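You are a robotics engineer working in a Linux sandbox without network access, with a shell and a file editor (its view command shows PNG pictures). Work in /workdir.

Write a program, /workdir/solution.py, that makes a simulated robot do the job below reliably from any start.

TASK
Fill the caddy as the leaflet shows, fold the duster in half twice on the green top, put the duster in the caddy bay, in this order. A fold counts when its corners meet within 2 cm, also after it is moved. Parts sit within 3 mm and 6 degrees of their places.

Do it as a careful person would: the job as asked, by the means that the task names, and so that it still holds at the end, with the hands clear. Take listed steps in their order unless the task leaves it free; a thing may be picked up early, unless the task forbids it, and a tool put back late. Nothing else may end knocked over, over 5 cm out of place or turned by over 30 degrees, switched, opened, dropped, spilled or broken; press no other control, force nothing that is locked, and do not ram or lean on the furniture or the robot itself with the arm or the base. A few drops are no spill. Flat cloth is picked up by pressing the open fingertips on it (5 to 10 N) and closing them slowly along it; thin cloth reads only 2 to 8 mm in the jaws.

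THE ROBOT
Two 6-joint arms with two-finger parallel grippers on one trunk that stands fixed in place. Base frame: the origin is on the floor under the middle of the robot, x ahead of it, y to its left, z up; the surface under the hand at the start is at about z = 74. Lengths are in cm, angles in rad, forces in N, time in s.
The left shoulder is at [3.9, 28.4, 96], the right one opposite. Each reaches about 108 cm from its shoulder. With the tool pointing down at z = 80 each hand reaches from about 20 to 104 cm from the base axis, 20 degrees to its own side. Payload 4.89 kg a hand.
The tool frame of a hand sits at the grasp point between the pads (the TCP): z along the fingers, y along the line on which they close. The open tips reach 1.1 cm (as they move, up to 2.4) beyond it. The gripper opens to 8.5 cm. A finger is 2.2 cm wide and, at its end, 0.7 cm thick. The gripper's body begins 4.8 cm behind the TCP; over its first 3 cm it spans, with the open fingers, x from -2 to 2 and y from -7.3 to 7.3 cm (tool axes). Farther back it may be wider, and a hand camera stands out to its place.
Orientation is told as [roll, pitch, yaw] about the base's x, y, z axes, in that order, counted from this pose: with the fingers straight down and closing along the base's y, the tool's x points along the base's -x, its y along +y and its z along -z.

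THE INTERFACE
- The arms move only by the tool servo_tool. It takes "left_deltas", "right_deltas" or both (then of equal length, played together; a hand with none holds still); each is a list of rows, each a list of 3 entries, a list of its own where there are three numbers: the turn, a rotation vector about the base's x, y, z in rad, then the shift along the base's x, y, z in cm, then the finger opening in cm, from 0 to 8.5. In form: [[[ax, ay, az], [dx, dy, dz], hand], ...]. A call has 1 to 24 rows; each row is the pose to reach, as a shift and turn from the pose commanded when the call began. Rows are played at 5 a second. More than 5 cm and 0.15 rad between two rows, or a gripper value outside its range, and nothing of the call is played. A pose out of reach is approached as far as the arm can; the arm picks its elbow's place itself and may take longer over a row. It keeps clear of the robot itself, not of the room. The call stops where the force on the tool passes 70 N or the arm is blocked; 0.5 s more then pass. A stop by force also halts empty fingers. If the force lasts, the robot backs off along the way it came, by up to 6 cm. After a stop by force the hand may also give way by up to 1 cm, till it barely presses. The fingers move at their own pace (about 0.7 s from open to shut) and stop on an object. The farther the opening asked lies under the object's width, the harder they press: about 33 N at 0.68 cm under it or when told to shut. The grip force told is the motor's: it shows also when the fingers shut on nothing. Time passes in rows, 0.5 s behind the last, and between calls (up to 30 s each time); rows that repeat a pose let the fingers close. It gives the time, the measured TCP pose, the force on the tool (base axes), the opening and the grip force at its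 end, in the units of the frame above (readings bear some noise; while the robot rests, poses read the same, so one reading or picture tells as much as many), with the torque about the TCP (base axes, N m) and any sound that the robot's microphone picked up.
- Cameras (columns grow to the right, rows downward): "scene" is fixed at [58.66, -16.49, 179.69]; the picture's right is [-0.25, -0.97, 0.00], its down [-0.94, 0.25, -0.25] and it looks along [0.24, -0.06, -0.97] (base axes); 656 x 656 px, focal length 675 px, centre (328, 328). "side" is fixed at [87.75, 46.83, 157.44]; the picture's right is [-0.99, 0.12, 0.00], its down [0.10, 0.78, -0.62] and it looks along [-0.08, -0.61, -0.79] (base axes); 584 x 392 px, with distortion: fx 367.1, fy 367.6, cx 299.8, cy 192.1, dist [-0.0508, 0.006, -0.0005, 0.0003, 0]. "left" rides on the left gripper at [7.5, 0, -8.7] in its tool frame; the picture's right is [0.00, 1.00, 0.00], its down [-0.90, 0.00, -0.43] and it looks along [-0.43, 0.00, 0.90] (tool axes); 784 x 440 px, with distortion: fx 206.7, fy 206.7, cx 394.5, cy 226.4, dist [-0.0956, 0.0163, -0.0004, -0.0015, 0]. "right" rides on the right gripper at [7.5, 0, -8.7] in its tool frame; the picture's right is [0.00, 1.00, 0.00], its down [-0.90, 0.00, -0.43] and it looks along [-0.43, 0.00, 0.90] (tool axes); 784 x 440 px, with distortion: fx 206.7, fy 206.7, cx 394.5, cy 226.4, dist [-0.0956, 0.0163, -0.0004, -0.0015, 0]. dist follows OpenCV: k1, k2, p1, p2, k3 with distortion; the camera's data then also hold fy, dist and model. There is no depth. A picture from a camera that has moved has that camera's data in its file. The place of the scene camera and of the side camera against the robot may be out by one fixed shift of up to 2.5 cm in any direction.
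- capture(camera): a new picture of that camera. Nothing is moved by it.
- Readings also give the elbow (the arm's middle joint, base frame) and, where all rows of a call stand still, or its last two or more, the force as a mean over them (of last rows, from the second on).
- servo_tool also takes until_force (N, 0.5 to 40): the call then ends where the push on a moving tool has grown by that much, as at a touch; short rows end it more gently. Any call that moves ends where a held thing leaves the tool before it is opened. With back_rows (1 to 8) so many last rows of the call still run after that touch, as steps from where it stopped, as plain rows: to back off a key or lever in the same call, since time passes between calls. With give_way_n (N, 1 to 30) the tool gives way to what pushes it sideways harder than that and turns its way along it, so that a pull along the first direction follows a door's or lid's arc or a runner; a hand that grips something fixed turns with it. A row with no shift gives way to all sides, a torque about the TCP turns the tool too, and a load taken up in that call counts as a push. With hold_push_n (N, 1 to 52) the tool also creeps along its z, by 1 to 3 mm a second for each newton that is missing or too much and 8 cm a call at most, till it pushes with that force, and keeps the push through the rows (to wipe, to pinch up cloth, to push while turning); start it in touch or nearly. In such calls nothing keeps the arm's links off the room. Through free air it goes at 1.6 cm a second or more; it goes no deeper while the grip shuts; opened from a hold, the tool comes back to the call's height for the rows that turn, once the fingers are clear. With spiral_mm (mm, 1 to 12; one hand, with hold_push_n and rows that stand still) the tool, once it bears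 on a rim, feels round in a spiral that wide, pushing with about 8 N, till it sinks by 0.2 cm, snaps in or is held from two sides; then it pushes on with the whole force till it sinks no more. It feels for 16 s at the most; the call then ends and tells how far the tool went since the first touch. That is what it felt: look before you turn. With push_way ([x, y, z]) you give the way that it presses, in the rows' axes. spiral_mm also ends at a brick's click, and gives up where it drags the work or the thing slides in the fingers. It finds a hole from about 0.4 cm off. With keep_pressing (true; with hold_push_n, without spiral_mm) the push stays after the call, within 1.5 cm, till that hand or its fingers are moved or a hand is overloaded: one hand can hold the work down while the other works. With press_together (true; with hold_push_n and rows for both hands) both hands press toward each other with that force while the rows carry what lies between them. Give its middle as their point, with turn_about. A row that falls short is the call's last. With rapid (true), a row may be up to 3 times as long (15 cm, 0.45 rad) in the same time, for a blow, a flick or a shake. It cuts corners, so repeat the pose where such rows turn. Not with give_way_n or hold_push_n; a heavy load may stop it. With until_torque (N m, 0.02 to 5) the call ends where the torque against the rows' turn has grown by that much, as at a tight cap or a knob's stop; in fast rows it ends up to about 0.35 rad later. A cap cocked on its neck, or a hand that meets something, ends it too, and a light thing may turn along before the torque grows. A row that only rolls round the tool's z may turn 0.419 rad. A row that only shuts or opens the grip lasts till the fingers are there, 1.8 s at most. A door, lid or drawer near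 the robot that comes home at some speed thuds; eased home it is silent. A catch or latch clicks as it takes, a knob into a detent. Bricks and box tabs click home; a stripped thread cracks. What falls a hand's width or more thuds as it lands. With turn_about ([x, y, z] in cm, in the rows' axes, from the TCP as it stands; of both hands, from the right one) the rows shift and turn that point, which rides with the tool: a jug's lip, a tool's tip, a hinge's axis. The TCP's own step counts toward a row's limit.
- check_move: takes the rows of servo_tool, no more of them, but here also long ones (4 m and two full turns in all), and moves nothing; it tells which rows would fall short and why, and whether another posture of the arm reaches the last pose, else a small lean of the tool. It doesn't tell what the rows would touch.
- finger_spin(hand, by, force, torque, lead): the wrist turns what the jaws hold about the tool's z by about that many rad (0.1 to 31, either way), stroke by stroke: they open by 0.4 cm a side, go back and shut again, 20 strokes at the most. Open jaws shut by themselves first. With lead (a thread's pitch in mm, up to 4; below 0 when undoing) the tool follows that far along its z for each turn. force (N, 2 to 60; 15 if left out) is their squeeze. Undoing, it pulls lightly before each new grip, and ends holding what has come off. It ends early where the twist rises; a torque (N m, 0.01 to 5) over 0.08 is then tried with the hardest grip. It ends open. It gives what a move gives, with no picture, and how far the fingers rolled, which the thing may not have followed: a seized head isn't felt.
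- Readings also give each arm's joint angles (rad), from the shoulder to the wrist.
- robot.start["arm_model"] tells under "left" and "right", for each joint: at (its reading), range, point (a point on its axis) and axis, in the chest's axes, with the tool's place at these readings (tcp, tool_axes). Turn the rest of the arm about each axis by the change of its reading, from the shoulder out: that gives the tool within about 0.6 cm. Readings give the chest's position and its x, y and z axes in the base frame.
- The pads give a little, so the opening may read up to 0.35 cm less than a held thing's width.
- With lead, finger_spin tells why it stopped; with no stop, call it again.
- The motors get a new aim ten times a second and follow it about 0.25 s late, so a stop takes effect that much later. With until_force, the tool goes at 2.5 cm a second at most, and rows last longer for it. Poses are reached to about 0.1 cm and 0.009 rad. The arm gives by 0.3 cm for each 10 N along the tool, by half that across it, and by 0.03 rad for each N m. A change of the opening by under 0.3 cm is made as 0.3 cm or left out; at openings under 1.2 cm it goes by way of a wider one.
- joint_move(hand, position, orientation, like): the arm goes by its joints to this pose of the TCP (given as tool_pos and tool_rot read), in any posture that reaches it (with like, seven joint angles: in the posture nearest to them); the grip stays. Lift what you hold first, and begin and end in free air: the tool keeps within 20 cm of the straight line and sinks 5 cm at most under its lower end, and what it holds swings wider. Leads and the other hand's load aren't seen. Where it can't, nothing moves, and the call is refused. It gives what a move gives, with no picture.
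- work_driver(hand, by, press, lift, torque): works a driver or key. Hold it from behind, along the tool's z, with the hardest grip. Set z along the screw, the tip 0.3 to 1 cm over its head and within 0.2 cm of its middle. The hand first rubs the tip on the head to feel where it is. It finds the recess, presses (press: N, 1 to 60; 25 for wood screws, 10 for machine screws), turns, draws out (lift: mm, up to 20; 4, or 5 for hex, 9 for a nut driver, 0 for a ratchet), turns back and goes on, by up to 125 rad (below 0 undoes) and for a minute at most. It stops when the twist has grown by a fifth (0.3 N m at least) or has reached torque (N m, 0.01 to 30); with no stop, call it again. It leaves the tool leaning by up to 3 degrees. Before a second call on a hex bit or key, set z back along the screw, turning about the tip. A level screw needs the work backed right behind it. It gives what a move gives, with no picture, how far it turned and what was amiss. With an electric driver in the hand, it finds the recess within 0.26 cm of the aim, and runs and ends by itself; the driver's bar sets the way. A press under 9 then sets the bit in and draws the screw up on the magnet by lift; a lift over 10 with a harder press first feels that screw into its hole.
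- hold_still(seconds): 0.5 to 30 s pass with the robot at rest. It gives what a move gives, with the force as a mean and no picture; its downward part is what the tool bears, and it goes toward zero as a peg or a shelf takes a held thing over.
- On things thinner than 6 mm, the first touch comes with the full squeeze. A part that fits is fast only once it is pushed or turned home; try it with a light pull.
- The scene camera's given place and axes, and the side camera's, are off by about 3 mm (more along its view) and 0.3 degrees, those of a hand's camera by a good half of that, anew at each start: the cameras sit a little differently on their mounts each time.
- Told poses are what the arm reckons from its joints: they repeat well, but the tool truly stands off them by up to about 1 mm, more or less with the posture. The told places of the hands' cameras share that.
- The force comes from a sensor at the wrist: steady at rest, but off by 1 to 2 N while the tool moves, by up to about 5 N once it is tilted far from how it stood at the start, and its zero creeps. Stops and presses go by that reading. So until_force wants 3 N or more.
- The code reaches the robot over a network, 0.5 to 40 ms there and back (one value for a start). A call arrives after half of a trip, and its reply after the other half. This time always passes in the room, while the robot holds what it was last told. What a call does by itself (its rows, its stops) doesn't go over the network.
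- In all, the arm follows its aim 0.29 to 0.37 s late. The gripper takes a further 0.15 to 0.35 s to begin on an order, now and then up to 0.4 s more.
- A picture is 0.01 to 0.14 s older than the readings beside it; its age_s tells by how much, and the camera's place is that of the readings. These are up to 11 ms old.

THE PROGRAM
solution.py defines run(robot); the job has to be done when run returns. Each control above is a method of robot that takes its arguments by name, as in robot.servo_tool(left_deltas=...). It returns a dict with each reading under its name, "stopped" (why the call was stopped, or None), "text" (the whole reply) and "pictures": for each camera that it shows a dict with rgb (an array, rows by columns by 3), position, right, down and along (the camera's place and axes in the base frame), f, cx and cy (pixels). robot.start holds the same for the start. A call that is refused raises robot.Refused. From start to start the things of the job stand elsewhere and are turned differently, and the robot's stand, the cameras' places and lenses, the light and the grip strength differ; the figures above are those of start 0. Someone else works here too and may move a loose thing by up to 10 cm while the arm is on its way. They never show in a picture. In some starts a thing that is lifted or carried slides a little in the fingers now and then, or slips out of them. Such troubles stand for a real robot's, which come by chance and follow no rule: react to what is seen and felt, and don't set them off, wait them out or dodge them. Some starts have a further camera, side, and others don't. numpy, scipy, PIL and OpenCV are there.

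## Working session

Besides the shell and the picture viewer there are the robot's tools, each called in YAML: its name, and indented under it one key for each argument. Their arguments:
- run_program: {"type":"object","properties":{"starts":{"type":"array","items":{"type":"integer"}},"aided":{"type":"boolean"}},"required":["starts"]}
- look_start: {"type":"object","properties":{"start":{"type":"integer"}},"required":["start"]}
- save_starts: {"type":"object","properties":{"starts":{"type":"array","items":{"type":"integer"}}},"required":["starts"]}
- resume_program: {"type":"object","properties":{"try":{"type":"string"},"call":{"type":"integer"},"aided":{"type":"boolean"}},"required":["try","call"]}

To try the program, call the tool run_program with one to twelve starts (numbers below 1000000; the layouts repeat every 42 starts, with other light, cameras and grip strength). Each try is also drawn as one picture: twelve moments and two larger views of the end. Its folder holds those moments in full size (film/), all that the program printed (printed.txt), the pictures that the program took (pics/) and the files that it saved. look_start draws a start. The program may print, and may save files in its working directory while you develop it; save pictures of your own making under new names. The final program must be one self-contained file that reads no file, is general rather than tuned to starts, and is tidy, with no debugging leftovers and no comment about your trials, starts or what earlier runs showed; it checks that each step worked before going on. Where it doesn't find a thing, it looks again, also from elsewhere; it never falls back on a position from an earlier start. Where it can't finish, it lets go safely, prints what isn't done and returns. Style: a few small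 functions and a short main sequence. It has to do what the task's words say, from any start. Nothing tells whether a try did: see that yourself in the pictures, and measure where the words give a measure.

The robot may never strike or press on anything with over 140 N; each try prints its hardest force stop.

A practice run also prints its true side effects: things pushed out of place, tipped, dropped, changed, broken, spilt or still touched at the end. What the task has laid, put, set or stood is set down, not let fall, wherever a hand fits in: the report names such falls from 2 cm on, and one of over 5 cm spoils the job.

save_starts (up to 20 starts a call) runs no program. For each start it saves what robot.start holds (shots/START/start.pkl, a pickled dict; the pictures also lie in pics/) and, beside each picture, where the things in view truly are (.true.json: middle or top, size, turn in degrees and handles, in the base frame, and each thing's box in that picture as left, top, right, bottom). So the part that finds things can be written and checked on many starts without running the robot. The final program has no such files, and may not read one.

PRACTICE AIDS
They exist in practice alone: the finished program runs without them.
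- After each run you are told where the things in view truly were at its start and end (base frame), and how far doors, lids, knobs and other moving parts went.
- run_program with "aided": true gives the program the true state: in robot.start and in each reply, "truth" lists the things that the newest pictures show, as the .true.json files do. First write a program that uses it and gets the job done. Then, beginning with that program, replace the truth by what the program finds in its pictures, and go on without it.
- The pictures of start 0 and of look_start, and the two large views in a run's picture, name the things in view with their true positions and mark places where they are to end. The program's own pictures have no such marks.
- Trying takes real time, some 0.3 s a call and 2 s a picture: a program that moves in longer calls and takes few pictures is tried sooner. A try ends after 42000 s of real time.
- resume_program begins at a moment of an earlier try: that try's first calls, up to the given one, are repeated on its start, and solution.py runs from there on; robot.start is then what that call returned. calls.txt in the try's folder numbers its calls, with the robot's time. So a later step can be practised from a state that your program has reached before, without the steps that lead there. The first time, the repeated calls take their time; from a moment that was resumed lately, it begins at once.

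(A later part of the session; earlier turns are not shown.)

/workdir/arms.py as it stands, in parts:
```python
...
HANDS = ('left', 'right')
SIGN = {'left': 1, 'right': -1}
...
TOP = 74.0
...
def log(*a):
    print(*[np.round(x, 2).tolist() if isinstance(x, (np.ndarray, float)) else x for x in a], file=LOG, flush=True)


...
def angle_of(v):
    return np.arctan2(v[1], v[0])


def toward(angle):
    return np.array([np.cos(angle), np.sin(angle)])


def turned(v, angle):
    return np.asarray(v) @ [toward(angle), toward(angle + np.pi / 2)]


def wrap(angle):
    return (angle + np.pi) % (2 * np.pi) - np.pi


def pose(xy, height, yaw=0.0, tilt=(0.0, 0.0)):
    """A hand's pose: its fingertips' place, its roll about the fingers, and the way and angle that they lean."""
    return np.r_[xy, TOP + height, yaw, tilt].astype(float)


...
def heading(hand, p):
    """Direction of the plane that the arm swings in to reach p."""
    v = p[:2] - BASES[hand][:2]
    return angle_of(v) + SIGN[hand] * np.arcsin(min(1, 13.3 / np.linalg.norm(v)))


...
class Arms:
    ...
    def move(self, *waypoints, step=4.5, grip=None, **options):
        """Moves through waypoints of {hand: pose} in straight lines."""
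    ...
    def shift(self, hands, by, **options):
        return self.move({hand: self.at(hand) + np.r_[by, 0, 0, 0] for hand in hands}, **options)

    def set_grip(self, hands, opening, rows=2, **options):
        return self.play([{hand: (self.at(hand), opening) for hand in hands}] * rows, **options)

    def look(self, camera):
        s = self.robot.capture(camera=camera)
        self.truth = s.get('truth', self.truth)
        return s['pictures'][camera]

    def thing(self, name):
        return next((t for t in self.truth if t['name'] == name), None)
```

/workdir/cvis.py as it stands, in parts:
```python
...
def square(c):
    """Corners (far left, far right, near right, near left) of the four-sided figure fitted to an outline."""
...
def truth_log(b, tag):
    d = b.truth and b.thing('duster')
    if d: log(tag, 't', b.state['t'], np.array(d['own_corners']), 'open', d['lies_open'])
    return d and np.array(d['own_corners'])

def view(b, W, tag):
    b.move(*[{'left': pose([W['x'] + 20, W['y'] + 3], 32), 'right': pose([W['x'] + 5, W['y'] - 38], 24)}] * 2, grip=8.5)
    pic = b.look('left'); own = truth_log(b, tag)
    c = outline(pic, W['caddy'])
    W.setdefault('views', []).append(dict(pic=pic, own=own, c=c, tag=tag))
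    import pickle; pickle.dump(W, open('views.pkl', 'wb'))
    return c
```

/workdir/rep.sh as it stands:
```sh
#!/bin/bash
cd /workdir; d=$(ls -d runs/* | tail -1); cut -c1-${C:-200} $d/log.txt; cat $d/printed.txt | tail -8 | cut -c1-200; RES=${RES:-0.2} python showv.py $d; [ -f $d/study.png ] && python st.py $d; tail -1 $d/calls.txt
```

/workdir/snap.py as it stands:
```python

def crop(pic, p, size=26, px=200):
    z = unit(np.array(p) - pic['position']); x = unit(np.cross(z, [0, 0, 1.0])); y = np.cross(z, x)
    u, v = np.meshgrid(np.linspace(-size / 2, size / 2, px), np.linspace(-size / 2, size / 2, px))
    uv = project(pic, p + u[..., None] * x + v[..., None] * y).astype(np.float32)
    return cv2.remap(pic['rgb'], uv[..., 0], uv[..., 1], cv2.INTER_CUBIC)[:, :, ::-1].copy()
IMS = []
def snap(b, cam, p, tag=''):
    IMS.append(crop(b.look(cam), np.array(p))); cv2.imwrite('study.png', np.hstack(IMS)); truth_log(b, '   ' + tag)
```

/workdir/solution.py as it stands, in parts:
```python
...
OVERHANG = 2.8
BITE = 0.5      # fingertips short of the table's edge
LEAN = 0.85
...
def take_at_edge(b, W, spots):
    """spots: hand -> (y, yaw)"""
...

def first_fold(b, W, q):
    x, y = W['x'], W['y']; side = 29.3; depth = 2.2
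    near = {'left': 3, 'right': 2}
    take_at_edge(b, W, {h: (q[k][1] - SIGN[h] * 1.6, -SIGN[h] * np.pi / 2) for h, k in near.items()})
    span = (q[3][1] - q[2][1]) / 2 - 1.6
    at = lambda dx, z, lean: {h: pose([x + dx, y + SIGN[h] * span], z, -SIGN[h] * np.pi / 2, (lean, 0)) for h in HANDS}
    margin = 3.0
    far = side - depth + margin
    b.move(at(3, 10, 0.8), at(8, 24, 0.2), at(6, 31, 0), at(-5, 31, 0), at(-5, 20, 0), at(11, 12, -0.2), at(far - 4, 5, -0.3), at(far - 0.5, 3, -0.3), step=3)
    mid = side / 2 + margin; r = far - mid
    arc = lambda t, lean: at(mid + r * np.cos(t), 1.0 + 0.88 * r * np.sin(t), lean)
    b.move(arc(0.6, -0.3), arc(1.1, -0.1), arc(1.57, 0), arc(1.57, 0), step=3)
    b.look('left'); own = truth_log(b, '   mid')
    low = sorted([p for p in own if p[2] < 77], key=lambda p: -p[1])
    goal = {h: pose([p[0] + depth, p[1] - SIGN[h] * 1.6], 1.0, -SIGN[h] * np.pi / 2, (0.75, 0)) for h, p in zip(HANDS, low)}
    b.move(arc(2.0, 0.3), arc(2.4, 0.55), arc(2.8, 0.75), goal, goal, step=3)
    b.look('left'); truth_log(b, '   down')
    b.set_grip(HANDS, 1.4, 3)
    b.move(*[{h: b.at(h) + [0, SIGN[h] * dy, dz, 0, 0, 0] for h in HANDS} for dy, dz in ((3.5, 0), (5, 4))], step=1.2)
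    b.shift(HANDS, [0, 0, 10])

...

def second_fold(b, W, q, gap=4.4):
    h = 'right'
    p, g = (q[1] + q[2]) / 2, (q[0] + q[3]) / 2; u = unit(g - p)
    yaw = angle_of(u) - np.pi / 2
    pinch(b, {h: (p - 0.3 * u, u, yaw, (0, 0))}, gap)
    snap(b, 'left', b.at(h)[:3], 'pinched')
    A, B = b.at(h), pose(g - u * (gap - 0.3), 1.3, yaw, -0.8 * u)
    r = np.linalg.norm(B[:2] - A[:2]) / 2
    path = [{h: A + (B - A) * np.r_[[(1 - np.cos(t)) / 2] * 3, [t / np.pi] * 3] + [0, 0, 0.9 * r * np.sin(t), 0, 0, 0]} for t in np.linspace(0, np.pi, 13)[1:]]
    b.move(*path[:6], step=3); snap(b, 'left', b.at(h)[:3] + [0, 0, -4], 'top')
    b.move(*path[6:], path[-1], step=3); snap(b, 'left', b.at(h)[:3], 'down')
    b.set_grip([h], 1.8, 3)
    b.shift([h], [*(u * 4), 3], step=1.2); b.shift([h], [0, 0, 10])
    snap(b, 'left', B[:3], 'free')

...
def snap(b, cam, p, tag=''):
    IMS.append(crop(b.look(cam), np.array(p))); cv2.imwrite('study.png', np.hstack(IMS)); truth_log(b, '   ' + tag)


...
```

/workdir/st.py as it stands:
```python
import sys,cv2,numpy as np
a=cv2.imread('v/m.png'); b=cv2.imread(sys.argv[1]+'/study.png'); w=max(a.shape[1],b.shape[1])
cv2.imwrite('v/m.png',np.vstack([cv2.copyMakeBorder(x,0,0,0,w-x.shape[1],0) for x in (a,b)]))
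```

```bash
cd /workdir; RES=0.16 C=200 ./rep.sh
```

```text
begin t 352.4 [[78.5, 22.7, 75.0], [77.9, -4.6, 75.8], [49.4, -5.6, 73.7], [50.0, 23.7, 72.7]] open 0.99
   took left [51.7, 21.84, 74.76, -1.57, 0.86, -0.0] 0.17 [-1.3, -2.6, 3.3] 43.7
   took right [51.76, -4.24, 74.72, 1.57, 0.86, 0.0] 0.19 [-0.5, 0.2, 5.8] 43.7
   mid t 374.2 [[55.7, 23.3, 74.1], [55.6, -5.1, 74.1], [69.6, -5.4, 88.1], [69.7, 23.3, 88.6]] open 0.56
   down t 376.9 [[56.8, 23.7, 74.1], [56.2, -4.7, 74.1], [56.4, -4.6, 76.6], [56.1, 23.0, 77.0]] open 0.5
fold1 t 385.5 [[56.7, 24.3, 74.1], [55.9, -5.4, 74.1], [55.1, -5.5, 74.6], [54.9, 23.8, 74.2]] open 0.53
[[69.64, 23.85], [69.21, -5.89], [54.75, -5.85], [54.74, 24.07]]
   pinch right [62.12, -1.79, 74.22, -0.01, 0.0, 0.0] 0.31 [0.0, -2.4, 8.4] 397.7
   pinched t 397.7 [[56.6, 23.6, 74.1], [57.4, -2.6, 75.3], [56.8, -3.1, 78.9], [54.7, 23.1, 74.1]] open 0.46
   top t 399.6 [[56.6, 23.7, 74.1], [57.2, 10.0, 85.0], [55.6, 11.8, 86.5], [54.7, 23.2, 74.1]] open 0.3
   SHORT right [62.16, 19.86, 75.3, -0.01, 0.29, -0.56] [62.19, 15.46, 82.82, -0.01, 0.06, -0.51] []
   down t 401.0 [[56.6, 23.7, 74.1], [57.4, 16.5, 83.1], [55.9, 18.4, 84.6], [54.7, 23.2, 74.1]] open 0.26
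   SHORT right [62.29, 19.35, 85.81, -0.01, 0.17, -0.43] [62.26, 15.36, 82.81, -0.01, 0.06, -0.51] []
   SHORT right [62.26, 15.36, 92.81, -0.01, 0.13, -0.47] [62.26, 15.36, 82.81, -0.01, 0.06, -0.51] []
   free t 404.5 [[56.6, 23.7, 74.1], [58.5, 19.7, 75.5], [56.7, 22.9, 74.7], [54.7, 23.2, 74.1]] open 0.28
fold2 t 409.4 [[56.6, 23.7, 74.1], [58.5, 19.7, 75.5], [56.7, 22.9, 74.7], [54.7, 23.2, 74.1]] open 0.28
[[69.49, 23.16], [69.12, 8.34], [54.62, 6.64], [54.93, 23.49]]
227 409.4 s capture
```

View /workdir/v/m.png

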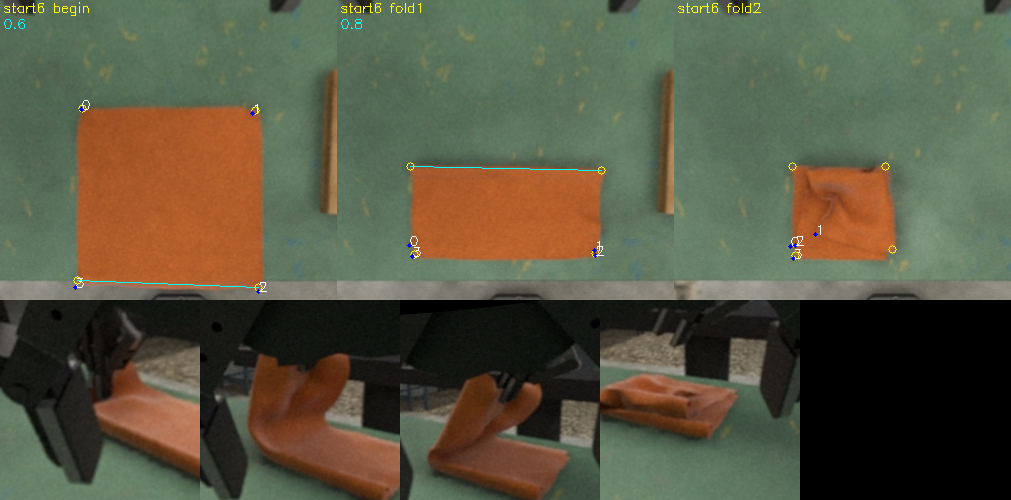

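```bash
cd /workdir; grep capture runs/020_start6/calls.txt | tail -4 | head -1; python - <<'E'
s=open('cl.py').read()
a=s.index("def second_fold")
s=s[:a]+'''def second_fold(b, W, q):
    h = 'left'; a, z = q[3], q[2]
    take_at_edge(b, W, {h: (a[1] - 1.8, np.pi / 2)})
    snap(b, 'right', b.at(h)[:3] + [5, -4, 0], 'took')
    depth = W['x'] - BITE - a[0]
    A, B = b.at(h), pose([z[0] + depth, z[1] + 1.8], 1.3, -np.pi / 2, (LEAN, 0))
    r = (A[1] - B[1]) / 2
    path = [{h: A + (B - A) * np.r_[[(1 - np.cos(t)) / 2] * 3, t / np.pi, 0, 0] + np.sin(t) * np.array([0.5, 0, 0.9 * r, 0, 0.5, 0])} for t in np.linspace(0, np.pi, 13)[1:]]
    b.move(*path[:6], path[5], step=3); snap(b, 'right', b.at(h)[:3] + [6, 0, -5], 'top')
    b.move(*path[6:], path[-1], step=3); snap(b, 'right', b.at(h)[:3] + [6, 4, 0], 'down')
    b.set_grip([h], 1.6, 3)
    b.shift([h], [0, -4, 0], step=1.2); b.shift([h], [0, -1, 12])
    snap(b, 'right', B[:3] + [6, 4, 0], 'free')

def carry(b, W, q):
    h = 'right'; c = W['caddy']; a = np.radians(c['yaw'])
    bay = np.array(c['centre'][:2]) + turned([0, 6.1], a)
    off = 2.5
    take_at_edge(b, W, {h: ((q[2][1] + q[3][1]) / 2 - off, np.pi / 2)})
    snap(b, 'left', b.at(h)[:3] + [5, 2, 0], 'took')
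    e = min((toward(a + k * np.pi / 2) for k in (0, 1, 2)), key=lambda e: e @ toward(heading(h, bay)))
    yaw = np.pi / 2 + wrap(angle_of(-e))
    A = b.at(h)
    b.move({h: A + [3, 0, 8, 0, -0.2, 0]}, *[{h: A + [9, 0, 21, 0, -0.85, 0]}] * 3, step=3)
    snap(b, 'left', b.at(h)[:3] - [0, 0, 5], 'up')
    at = lambda d, z, lean: {h: pose(bay + d * e + off * turned(e, np.pi / 2), z, yaw, -lean * e)}
    b.move(at(-7, 22, 0), at(-7, 22, 0), step=3.5)
    b.move(at(-7, 13.2, 0), at(-2, 10.5, 0.3), at(3, 6, 0.55), at(5, 2.6, 0.65), at(5, 2.6, 0.65), step=2)
    snap(b, 'right', b.at(h)[:3], 'down')
    b.set_grip([h], 2.0, 3)
    b.move(at(7.5, 4.8, 0.65), at(8, 16, 0.3), step=1.5)
    b.move(*[{h: pose(bay + [3, 0], 20)}] * 2, grip=8.5)
    snap(b, 'right', [*bay, TOP], 'end')
'''
open('cl.py','w').write(s)
E
cat > exp.py <<'E'

def run(robot):
    b = Arms(robot)
    W = dict(x=52.0, y=8.8, caddy=dict(centre=[72.4, -32.6], yaw=178))
    q = square(view(b, W, 'fold1')); log(q)
    b.move({'right': pose([W['x'] + 32, W['y'] - 22], 14, 2.2, (-0.2, 0.3))})
    second_fold(b, W, q)
    q = square(view(b, W, 'fold2')); log(q)
    b.move({'left': pose([W['x'] + 22, W['y'] + 15], 12, -2.0, (-0.2, -0.4))})
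    carry(b, W, q)
E
cat arms.py cvis.py cl.py snap.py exp.py > solution.py
```

```text
212 385.0 s capture
```

resume_program:
  try: "020_start6"
  call: 212
  aided: true

```text
start 6: the program ran to its end; ended at 448 s after 31 calls; force stops 0; side effects: none; picture: runs/022_start6/film.png
truly, at the start (base frame, cm): caddy middle [72.4, -32.6, 75.1], turned 178.0 degrees; cyan ink pot middle [84.9, 3.5, 76.1], turned -32.0 degrees; magenta ink pot middle [75.4, -8.6, 76.1], turned 79.0 degrees; yellow ink pot middle [61.7, 8.7, 76.1], turned -135.0 degrees; black ink pot middle [57.2, -2.5, 76.1], turned 173.0 degrees; stand magnifier middle [70.8, 2.4, 76.4], turned -96.0 degrees; dropper bottle middle [92.8, -16.3, 77.5], turned -34.0 degrees; small dabber middle [69.3, 13.7, 76.6], turned -75.0 degrees; round proof stamp middle [84.5, 11.2, 76.5], turned -95.0 degrees; marking crayon middle [88.4, -3.8, 76.3], turned -116.0 degrees; duster middle [69.0, 43.5, 75.9], its own corners [[72.8, 42.4, 74.1], [76.6, 39.2, 76.4], [66.3, 50.0, 74.1], [68.5, 53.0, 74.1]], 23% lying open; green top top [87.0, 10.0, 74.0], turned -90.0 degrees; caddy bay top [72.1, -38.7, 74.8], turned 178.0 degrees
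truly, at the end (base frame, cm): caddy middle [72.4, -32.6, 75.1], turned 178.0 degrees; cyan ink pot middle [80.5, -25.7, 76.9], turned -28.0 degrees; magenta ink pot middle [75.3, -25.5, 76.9], turned 79.0 degrees; yellow ink pot middle [70.0, -25.3, 76.9], turned -135.0 degrees; black ink pot middle [64.8, -25.1, 76.9], turned 173.0 degrees; stand magnifier middle [81.2, -19.4, 77.2], turned -96.0 degrees; dropper bottle middle [76.4, -19.3, 78.3], turned -34.0 degrees; small dabber middle [72.6, -19.1, 77.4], turned -75.0 degrees; round proof stamp middle [64.5, -18.8, 77.3], turned -95.0 degrees; marking crayon middle [68.9, -19.0, 77.1], turned -116.0 degrees; duster middle [70.1, -38.4, 75.4], its own corners [[65.1, -45.0, 76.3], [64.0, -45.4, 74.9], [62.8, -45.0, 75.4], [62.3, -44.9, 75.7]], 26% lying open; green top top [87.0, 10.0, 74.0], turned -90.0 degrees; caddy bay top [72.1, -38.7, 74.8], turned 178.0 degrees; leaflet middle [111.1, 3.1, 87.3], turned -89.0 degrees; proof paper carton middle [114.0, -38.0, 76.5], turned -93.0 degrees
```

```bash
cd /workdir; RES=0.2 C=200 ./rep.sh
```

```text
fold1 t 386.1 [[50.3, 23.3, 74.1], [50.2, -5.8, 73.9], [48.5, -5.5, 73.7], [49.3, 23.3, 72.7]] open 0.51
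[[63.1, 23.76], [62.95, -6.43], [48.62, -5.85], [49.1, 23.22]]
   took left [51.74, 21.4, 74.65, 1.57, 0.85, -0.0] 0.24 [-2.1, -2.4, 0.2] 44.4
   took t 399.8 [[50.9, 23.1, 75.4], [50.2, -5.8, 73.9], [48.5, -5.5, 73.7], [49.3, 23.1, 76.8]] open 0.51
   top t 403.9 [[51.1, 8.7, 88.6], [50.1, -5.8, 73.7], [48.5, -5.6, 73.5], [49.1, 8.7, 88.8]] open 0.32
   down t 408.2 [[50.3, -6.1, 76.1], [50.1, -6.5, 74.1], [48.5, -6.5, 74.8], [48.6, -5.5, 77.5]] open 0.25
   free t 412.9 [[50.2, -6.5, 75.5], [50.3, -6.6, 73.9], [48.7, -6.7, 73.6], [47.9, -6.5, 73.8]] open 0.26
fold2 t 417.2 [[50.2, -6.5, 75.5], [50.3, -6.6, 73.9], [48.7, -6.7, 73.6], [47.9, -6.5, 73.8]] open 0.26
[[61.09, 9.07], [63.1, -5.55], [48.39, -7.09], [47.95, 7.65]]
   took right [51.41, -2.22, 74.6, 1.57, 0.85, -0.01] 0.65 [-7.9, -2.6, 6.4] 17.2
   took t 430.5 [[50.6, -6.4, 75.7], [50.2, -6.4, 74.8], [49.3, -6.1, 76.7], [49.5, -5.9, 77.9]] open 0.25
   up t 433.2 [[61.2, -6.3, 96.8], [59.4, -6.1, 96.6], [61.1, -6.0, 98.5], [61.6, -5.9, 99.2]] open 0.12
   down t 440.5 [[66.6, -45.1, 78.1], [65.0, -44.5, 76.6], [65.4, -44.8, 79.3], [65.4, -44.8, 80.2]] open 0.23
   end t 448.4 [[65.1, -45.0, 76.3], [64.0, -45.4, 74.9], [62.8, -45.0, 75.4], [62.3, -44.9, 75.7]] open 0.26
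243 448.4 s capture
```

View /workdir/v/m.png

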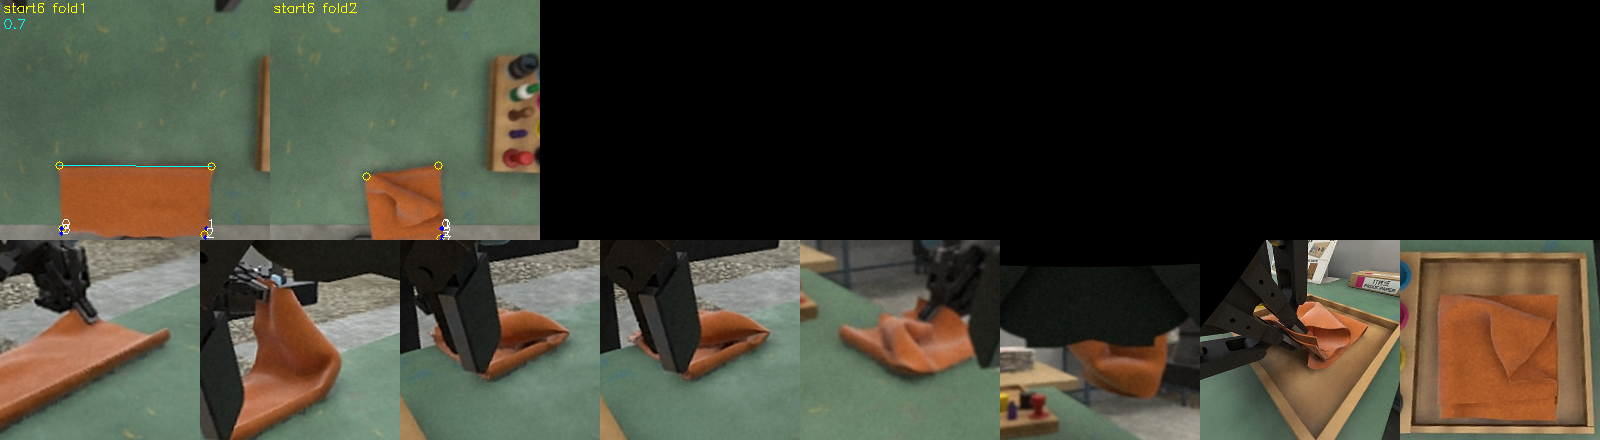

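```bash
cd /workdir; python - <<'E'
s=open('cl.py').read()
a=s.index("def first_fold"); b=s.index("PRESS =")
c=s.index("def second_fold"); d=s.index("def carry")
s=s[:a]+s[b:c]+'''def holding(middle, height, way, lean, across):
    """Poses of hands that hold an edge of the cloth, their fingers leaning along `way`."""
    return {h: pose(middle + turned([0, d], way), height, np.pi / 2 + way, lean * toward(way)) for h, d in across.items()}

def fold_back(b, end, way, across, side, depth, corners, lean=0.75):
    """The cloth is laid out from `end` along `way`; brings the held edge back onto that end."""
    r = side / 2 - depth
    arc = lambda t, k, end: holding(end + (side / 2 + r * np.cos(t)) * toward(way), 1.0 + 0.9 * r * np.sin(t), way, k, across)
    b.move(arc(1.1, -0.1, end), arc(1.57, 0, end), arc(1.57, 0, end), step=3)
    for ts in (((2.0, 0.3), (2.4, 0.5)), ((2.75, 0.65),)):
        b.look(next(iter(across))); own = truth_log(b, '   look')
        end = own[corners, :2].mean(0)
        b.move(*[arc(t, k, end) for t, k in ts], step=3)
    b.look(next(iter(across))); own = truth_log(b, '   look')
    end = own[corners, :2].mean(0)
    b.move(*[arc(np.pi, lean, end)] * 2, step=2)
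    b.look(next(iter(across))); truth_log(b, '   down')

def first_fold(b, W, q):
    x, y = W['x'], W['y']; side = 29.3; depth = 2.7
    near = {'left': 3, 'right': 2}
    take_at_edge(b, W, {h: (q[k][1] - SIGN[h] * 1.6, np.pi / 2) for h, k in near.items()})
    span = (q[3][1] - q[2][1]) / 2 - 1.6; across = {h: SIGN[h] * span for h in HANDS}
    here = np.array([x, (q[3][1] + q[2][1]) / 2]); end = np.array([x - OVERHANG + side / 2, W['y'] + 9]); way = -np.pi / 2
    hang = side - depth
    at = lambda s, z, lean: holding(end + s * toward(way), z, way, lean, across)
    b.move(holding(here + [3, 0], 10, 0, 0.8, across), holding(here + [9, 0], 24, 0, 0.2, across), holding(here + [11, 0], hang + 4, 0, 0, across),
           *[holding(here + [11, 0] + k * (end + [0, 10] - here - [11, 0]), hang + 4, k * way, 0, across) for k in (0.25, 0.5, 0.75, 1, 1)], step=3.5)
    b.move(at(-10, hang + 1, 0), at(-2, hang - 3, 0), at(8, hang - 9, -0.1), at(17, 12, -0.2), at(23, 8, -0.3), step=2.5)
    fold_back(b, end, way, across, side, depth, [0, 1])
    b.set_grip(HANDS, 1.4, 3)
    b.move(*[{h: b.at(h) + [SIGN[h] * dy, 0, dz, 0, 0, 0] for h in HANDS} for dy, dz in ((3.5, 0), (4.5, 4))], step=1.2)
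    b.shift(HANDS, [0, 0, 10])

def second_fold(b, W, q):
    h = 'right'; x = W['x']; side = 29.3
    y = (q[2][1] + q[3][1]) / 2; depth = x - BITE - (q[2][0] + q[3][0]) / 2 + 0.5
    take_at_edge(b, W, {h: (y, np.pi / 2)})
    across = {h: 0.0}; end = np.array([x - OVERHANG, y]); hang = side - depth
    at = lambda s, z, lean: holding(end + [s, 0], z, 0, lean, across)
    b.move(at(6, 10, 0.8), at(11, 24, 0.2), at(9, hang + 4, 0), at(9, hang + 4, 0), step=3)
    snap(b, 'left', b.at(h)[:3] - [0, 0, 11], 'hang')
    b.move(at(-2, hang + 4, 0), at(-2, 20, 0), at(14, 12, -0.2), at(hang - 4, 5, -0.3), at(hang - 0.3, 3, -0.3), step=3)
    snap(b, 'left', b.at(h)[:3] - [11, 0, 0], 'laid')
    own = np.array(b.thing('duster')['own_corners'])
    fold_back(b, end, 0, across, side, depth, np.argsort(own[:, 0])[:2])
    snap(b, 'left', b.at(h)[:3] + [5, 0, 0], 'down')
    b.set_grip([h], 2.5, 3)
    b.move({h: b.at(h) + [-1.5, 0, 1.5, 0, -0.2, 0]}, {h: b.at(h) + [-3, 0, 5, 0, -0.4, 0]}, step=1.0); b.shift([h], [0, 0, 8])
    snap(b, 'left', [x + 5, y, TOP], 'free')

'''+s[d:]
open('cl.py','w').write(s)
E
cat > exp.py <<'E'

def run(robot):
    b = Arms(robot)
    W = dict(x=52.0, y=8.8, caddy=dict(centre=[72.4, -32.6], yaw=178))
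    q = square(view(b, W, 'begin'))
    first_fold(b, W, q)
    q = square(view(b, W, 'fold1')); log(q)
    b.move({'left': pose([W['x'] + 12, W['y'] + 34], 16, -1.57, (0, -0.4))})
    second_fold(b, W, q)
    q = square(view(b, W, 'fold2')); log(q)
    b.move({'left': pose([W['x'] + 12, W['y'] + 30], 16, -1.57, (0, -0.4))})
    carry(b, W, q)
E
cat arms.py cvis.py cl.py snap.py exp.py > solution.py
```

```text
(no output)
```

resume_program:
  try: "018_start6"
  call: 195
  aided: true

```text
start 6: the program ran to its end; ended at 454 s after 57 calls; force stops 0; side effects: none; picture: runs/023_start6/film.png
truly, at the start (base frame, cm): caddy middle [72.4, -32.6, 75.1], turned 178.0 degrees; cyan ink pot middle [84.9, 3.5, 76.1], turned -32.0 degrees; magenta ink pot middle [75.4, -8.6, 76.1], turned 79.0 degrees; yellow ink pot middle [61.7, 8.7, 76.1], turned -135.0 degrees; black ink pot middle [57.2, -2.5, 76.1], turned 173.0 degrees; stand magnifier middle [70.8, 2.4, 76.4], turned -96.0 degrees; dropper bottle middle [92.8, -16.3, 77.5], turned -34.0 degrees; small dabber middle [69.3, 13.7, 76.6], turned -75.0 degrees; round proof stamp middle [84.5, 11.2, 76.5], turned -95.0 degrees; marking crayon middle [88.4, -3.8, 76.3], turned -116.0 degrees; duster middle [69.0, 43.5, 75.9], its own corners [[72.8, 42.4, 74.1], [76.6, 39.2, 76.4], [66.3, 50.0, 74.1], [68.5, 53.0, 74.1]], 23% lying open; green top top [87.0, 10.0, 74.0], turned -90.0 degrees; caddy bay top [72.1, -38.7, 74.8], turned 178.0 degrees
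truly, at the end (base frame, cm): caddy middle [72.4, -32.6, 75.1], turned 178.0 degrees; cyan ink pot middle [80.5, -25.7, 76.9], turned -28.0 degrees; magenta ink pot middle [75.3, -25.5, 76.9], turned 79.0 degrees; yellow ink pot middle [70.0, -25.3, 76.9], turned -135.0 degrees; black ink pot middle [64.8, -25.1, 76.9], turned 173.0 degrees; stand magnifier middle [81.2, -19.4, 77.2], turned -96.0 degrees; dropper bottle middle [76.4, -19.2, 78.3], turned -34.0 degrees; small dabber middle [72.6, -19.1, 77.4], turned -75.0 degrees; round proof stamp middle [64.5, -18.8, 77.3], turned -95.0 degrees; marking crayon middle [68.9, -18.9, 77.1], turned -118.0 degrees; duster middle [75.8, -39.4, 75.8], its own corners [[74.9, -31.9, 75.0], [76.2, -38.3, 76.0], [76.8, -37.0, 75.1], [75.3, -31.5, 74.9]], 24% lying open; green top top [87.0, 10.0, 74.0], turned -90.0 degrees; caddy bay top [72.1, -38.7, 74.8], turned 178.0 degrees; proof paper carton middle [114.0, -38.0, 76.5], turned -93.0 degrees
```

```bash
cd /workdir; RES=0.2 C=200 ./rep.sh
```

```text
begin t 352.4 [[78.5, 22.7, 75.0], [77.9, -4.6, 75.8], [49.4, -5.6, 73.7], [50.0, 23.7, 72.7]] open 0.99
   took left [51.75, 21.87, 74.8, 1.57, 0.86, 0.0] 0.17 [-1.4, -3.0, 2.6] 43.7
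   took right [51.63, -4.29, 74.54, 1.57, 0.86, 0.0] 0.19 [-0.5, 0.7, 2.9] 43.7
   look t 373.8 [[78.4, 18.3, 74.1], [51.6, 16.8, 74.1], [49.7, 3.1, 87.7], [78.3, 3.2, 88.3]] open 0.59
   look t 375.5 [[78.6, 18.8, 74.1], [51.8, 16.4, 74.1], [50.7, 12.7, 84.1], [79.5, 13.0, 84.6]] open 0.51
   look t 376.8 [[78.6, 18.9, 74.1], [51.8, 16.4, 74.1], [51.0, 15.2, 80.7], [79.6, 15.5, 81.2]] open 0.51
   down t 378.3 [[78.4, 18.8, 74.1], [51.8, 15.7, 74.1], [50.9, 16.2, 76.6], [79.7, 16.7, 76.9]] open 0.51
   SHORT left [82.81, 14.99, 88.94, 0.0, -0.0, -0.75] [82.78, 14.97, 85.56, 0.0, -0.0, -0.75] []
   SHORT right [47.54, 14.86, 89.01, -0.0, -0.0, -0.74] [47.53, 14.9, 82.69, -0.0, -0.0, -0.74] []
fold1 t 386.3 [[79.9, 19.1, 74.1], [50.9, 18.3, 74.1], [51.7, 18.4, 75.1], [81.0, 18.2, 74.1]] open 0.52
[[81.01, 18.83], [81.15, 4.55], [51.15, 3.8], [51.09, 18.44]]
   took right [51.77, 11.13, 74.86, 1.57, 0.86, -0.0] 0.24 [-0.2, -0.3, 5.4] 43.7
   hang t 402.5 [[58.1, 19.4, 78.0], [54.5, 13.7, 103.7], [56.1, 17.9, 106.2], [59.0, 17.2, 76.8]] open 0.11
   laid t 407.6 [[50.0, 18.5, 74.8], [75.2, 17.3, 78.0], [77.8, 18.4, 77.3], [49.4, 18.8, 74.3]] open 0.5
   look t 409.9 [[50.0, 18.5, 74.8], [60.8, 13.4, 84.3], [62.8, 18.2, 87.4], [49.5, 18.8, 74.3]] open 0.3
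   look t 411.9 [[48.3, 18.3, 73.9], [53.5, 20.3, 79.1], [53.1, 24.4, 80.1], [48.1, 18.4, 72.8]] open 0.28
   look t 413.0 [[48.3, 18.3, 73.9], [50.6, 19.8, 75.4], [49.8, 23.8, 76.0], [48.0, 18.4, 72.9]] open 0.28
   down t 414.5 [[48.3, 18.1, 73.0], [52.0, 21.3, 74.9], [50.0, 25.4, 74.2], [47.9, 18.2, 72.6]] open 0.3
   down t 414.5 [[48.3, 18.1, 73.0], [52.0, 21.3, 74.9], [50.0, 25.4, 74.2], [47.9, 18.2, 72.6]] open 0.3
   free t 419.4 [[48.5, 18.1, 72.6], [52.3, 21.6, 74.6], [50.7, 26.1, 74.2], [48.2, 18.2, 72.2]] open 0.31
fold2 t 422.9 [[48.5, 18.1, 72.6], [52.3, 21.6, 74.6], [50.7, 26.1, 74.2], [48.2, 18.2, 72.2]] open 0.31
[[62.49, 21.93], [61.4, 5.93], [50.51, 4.39], [47.01, 27.23]]
   took right [51.86, 13.3, 74.83, 1.56, 0.88, 0.0] 0.41 [1.2, -0.4, 13.0] 15.0
   took t 435.6 [[51.8, 18.5, 74.2], [55.0, 21.8, 74.9], [52.5, 25.7, 74.2], [51.1, 18.6, 74.1]] open 0.3
   up t 438.3 [[52.9, 18.3, 74.3], [60.1, 15.5, 84.7], [56.4, 16.0, 85.2], [52.7, 18.7, 74.2]] open 0.18
   down t 446.3 [[74.9, -31.9, 75.0], [76.1, -38.3, 76.1], [76.6, -36.9, 75.1], [75.2, -31.6, 74.9]] open 0.24
   end t 454.2 [[74.9, -31.9, 75.0], [76.2, -38.3, 76.0], [76.8, -37.0, 75.1], [75.3, -31.5, 74.9]] open 0.24
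252 454.3 s capture
```

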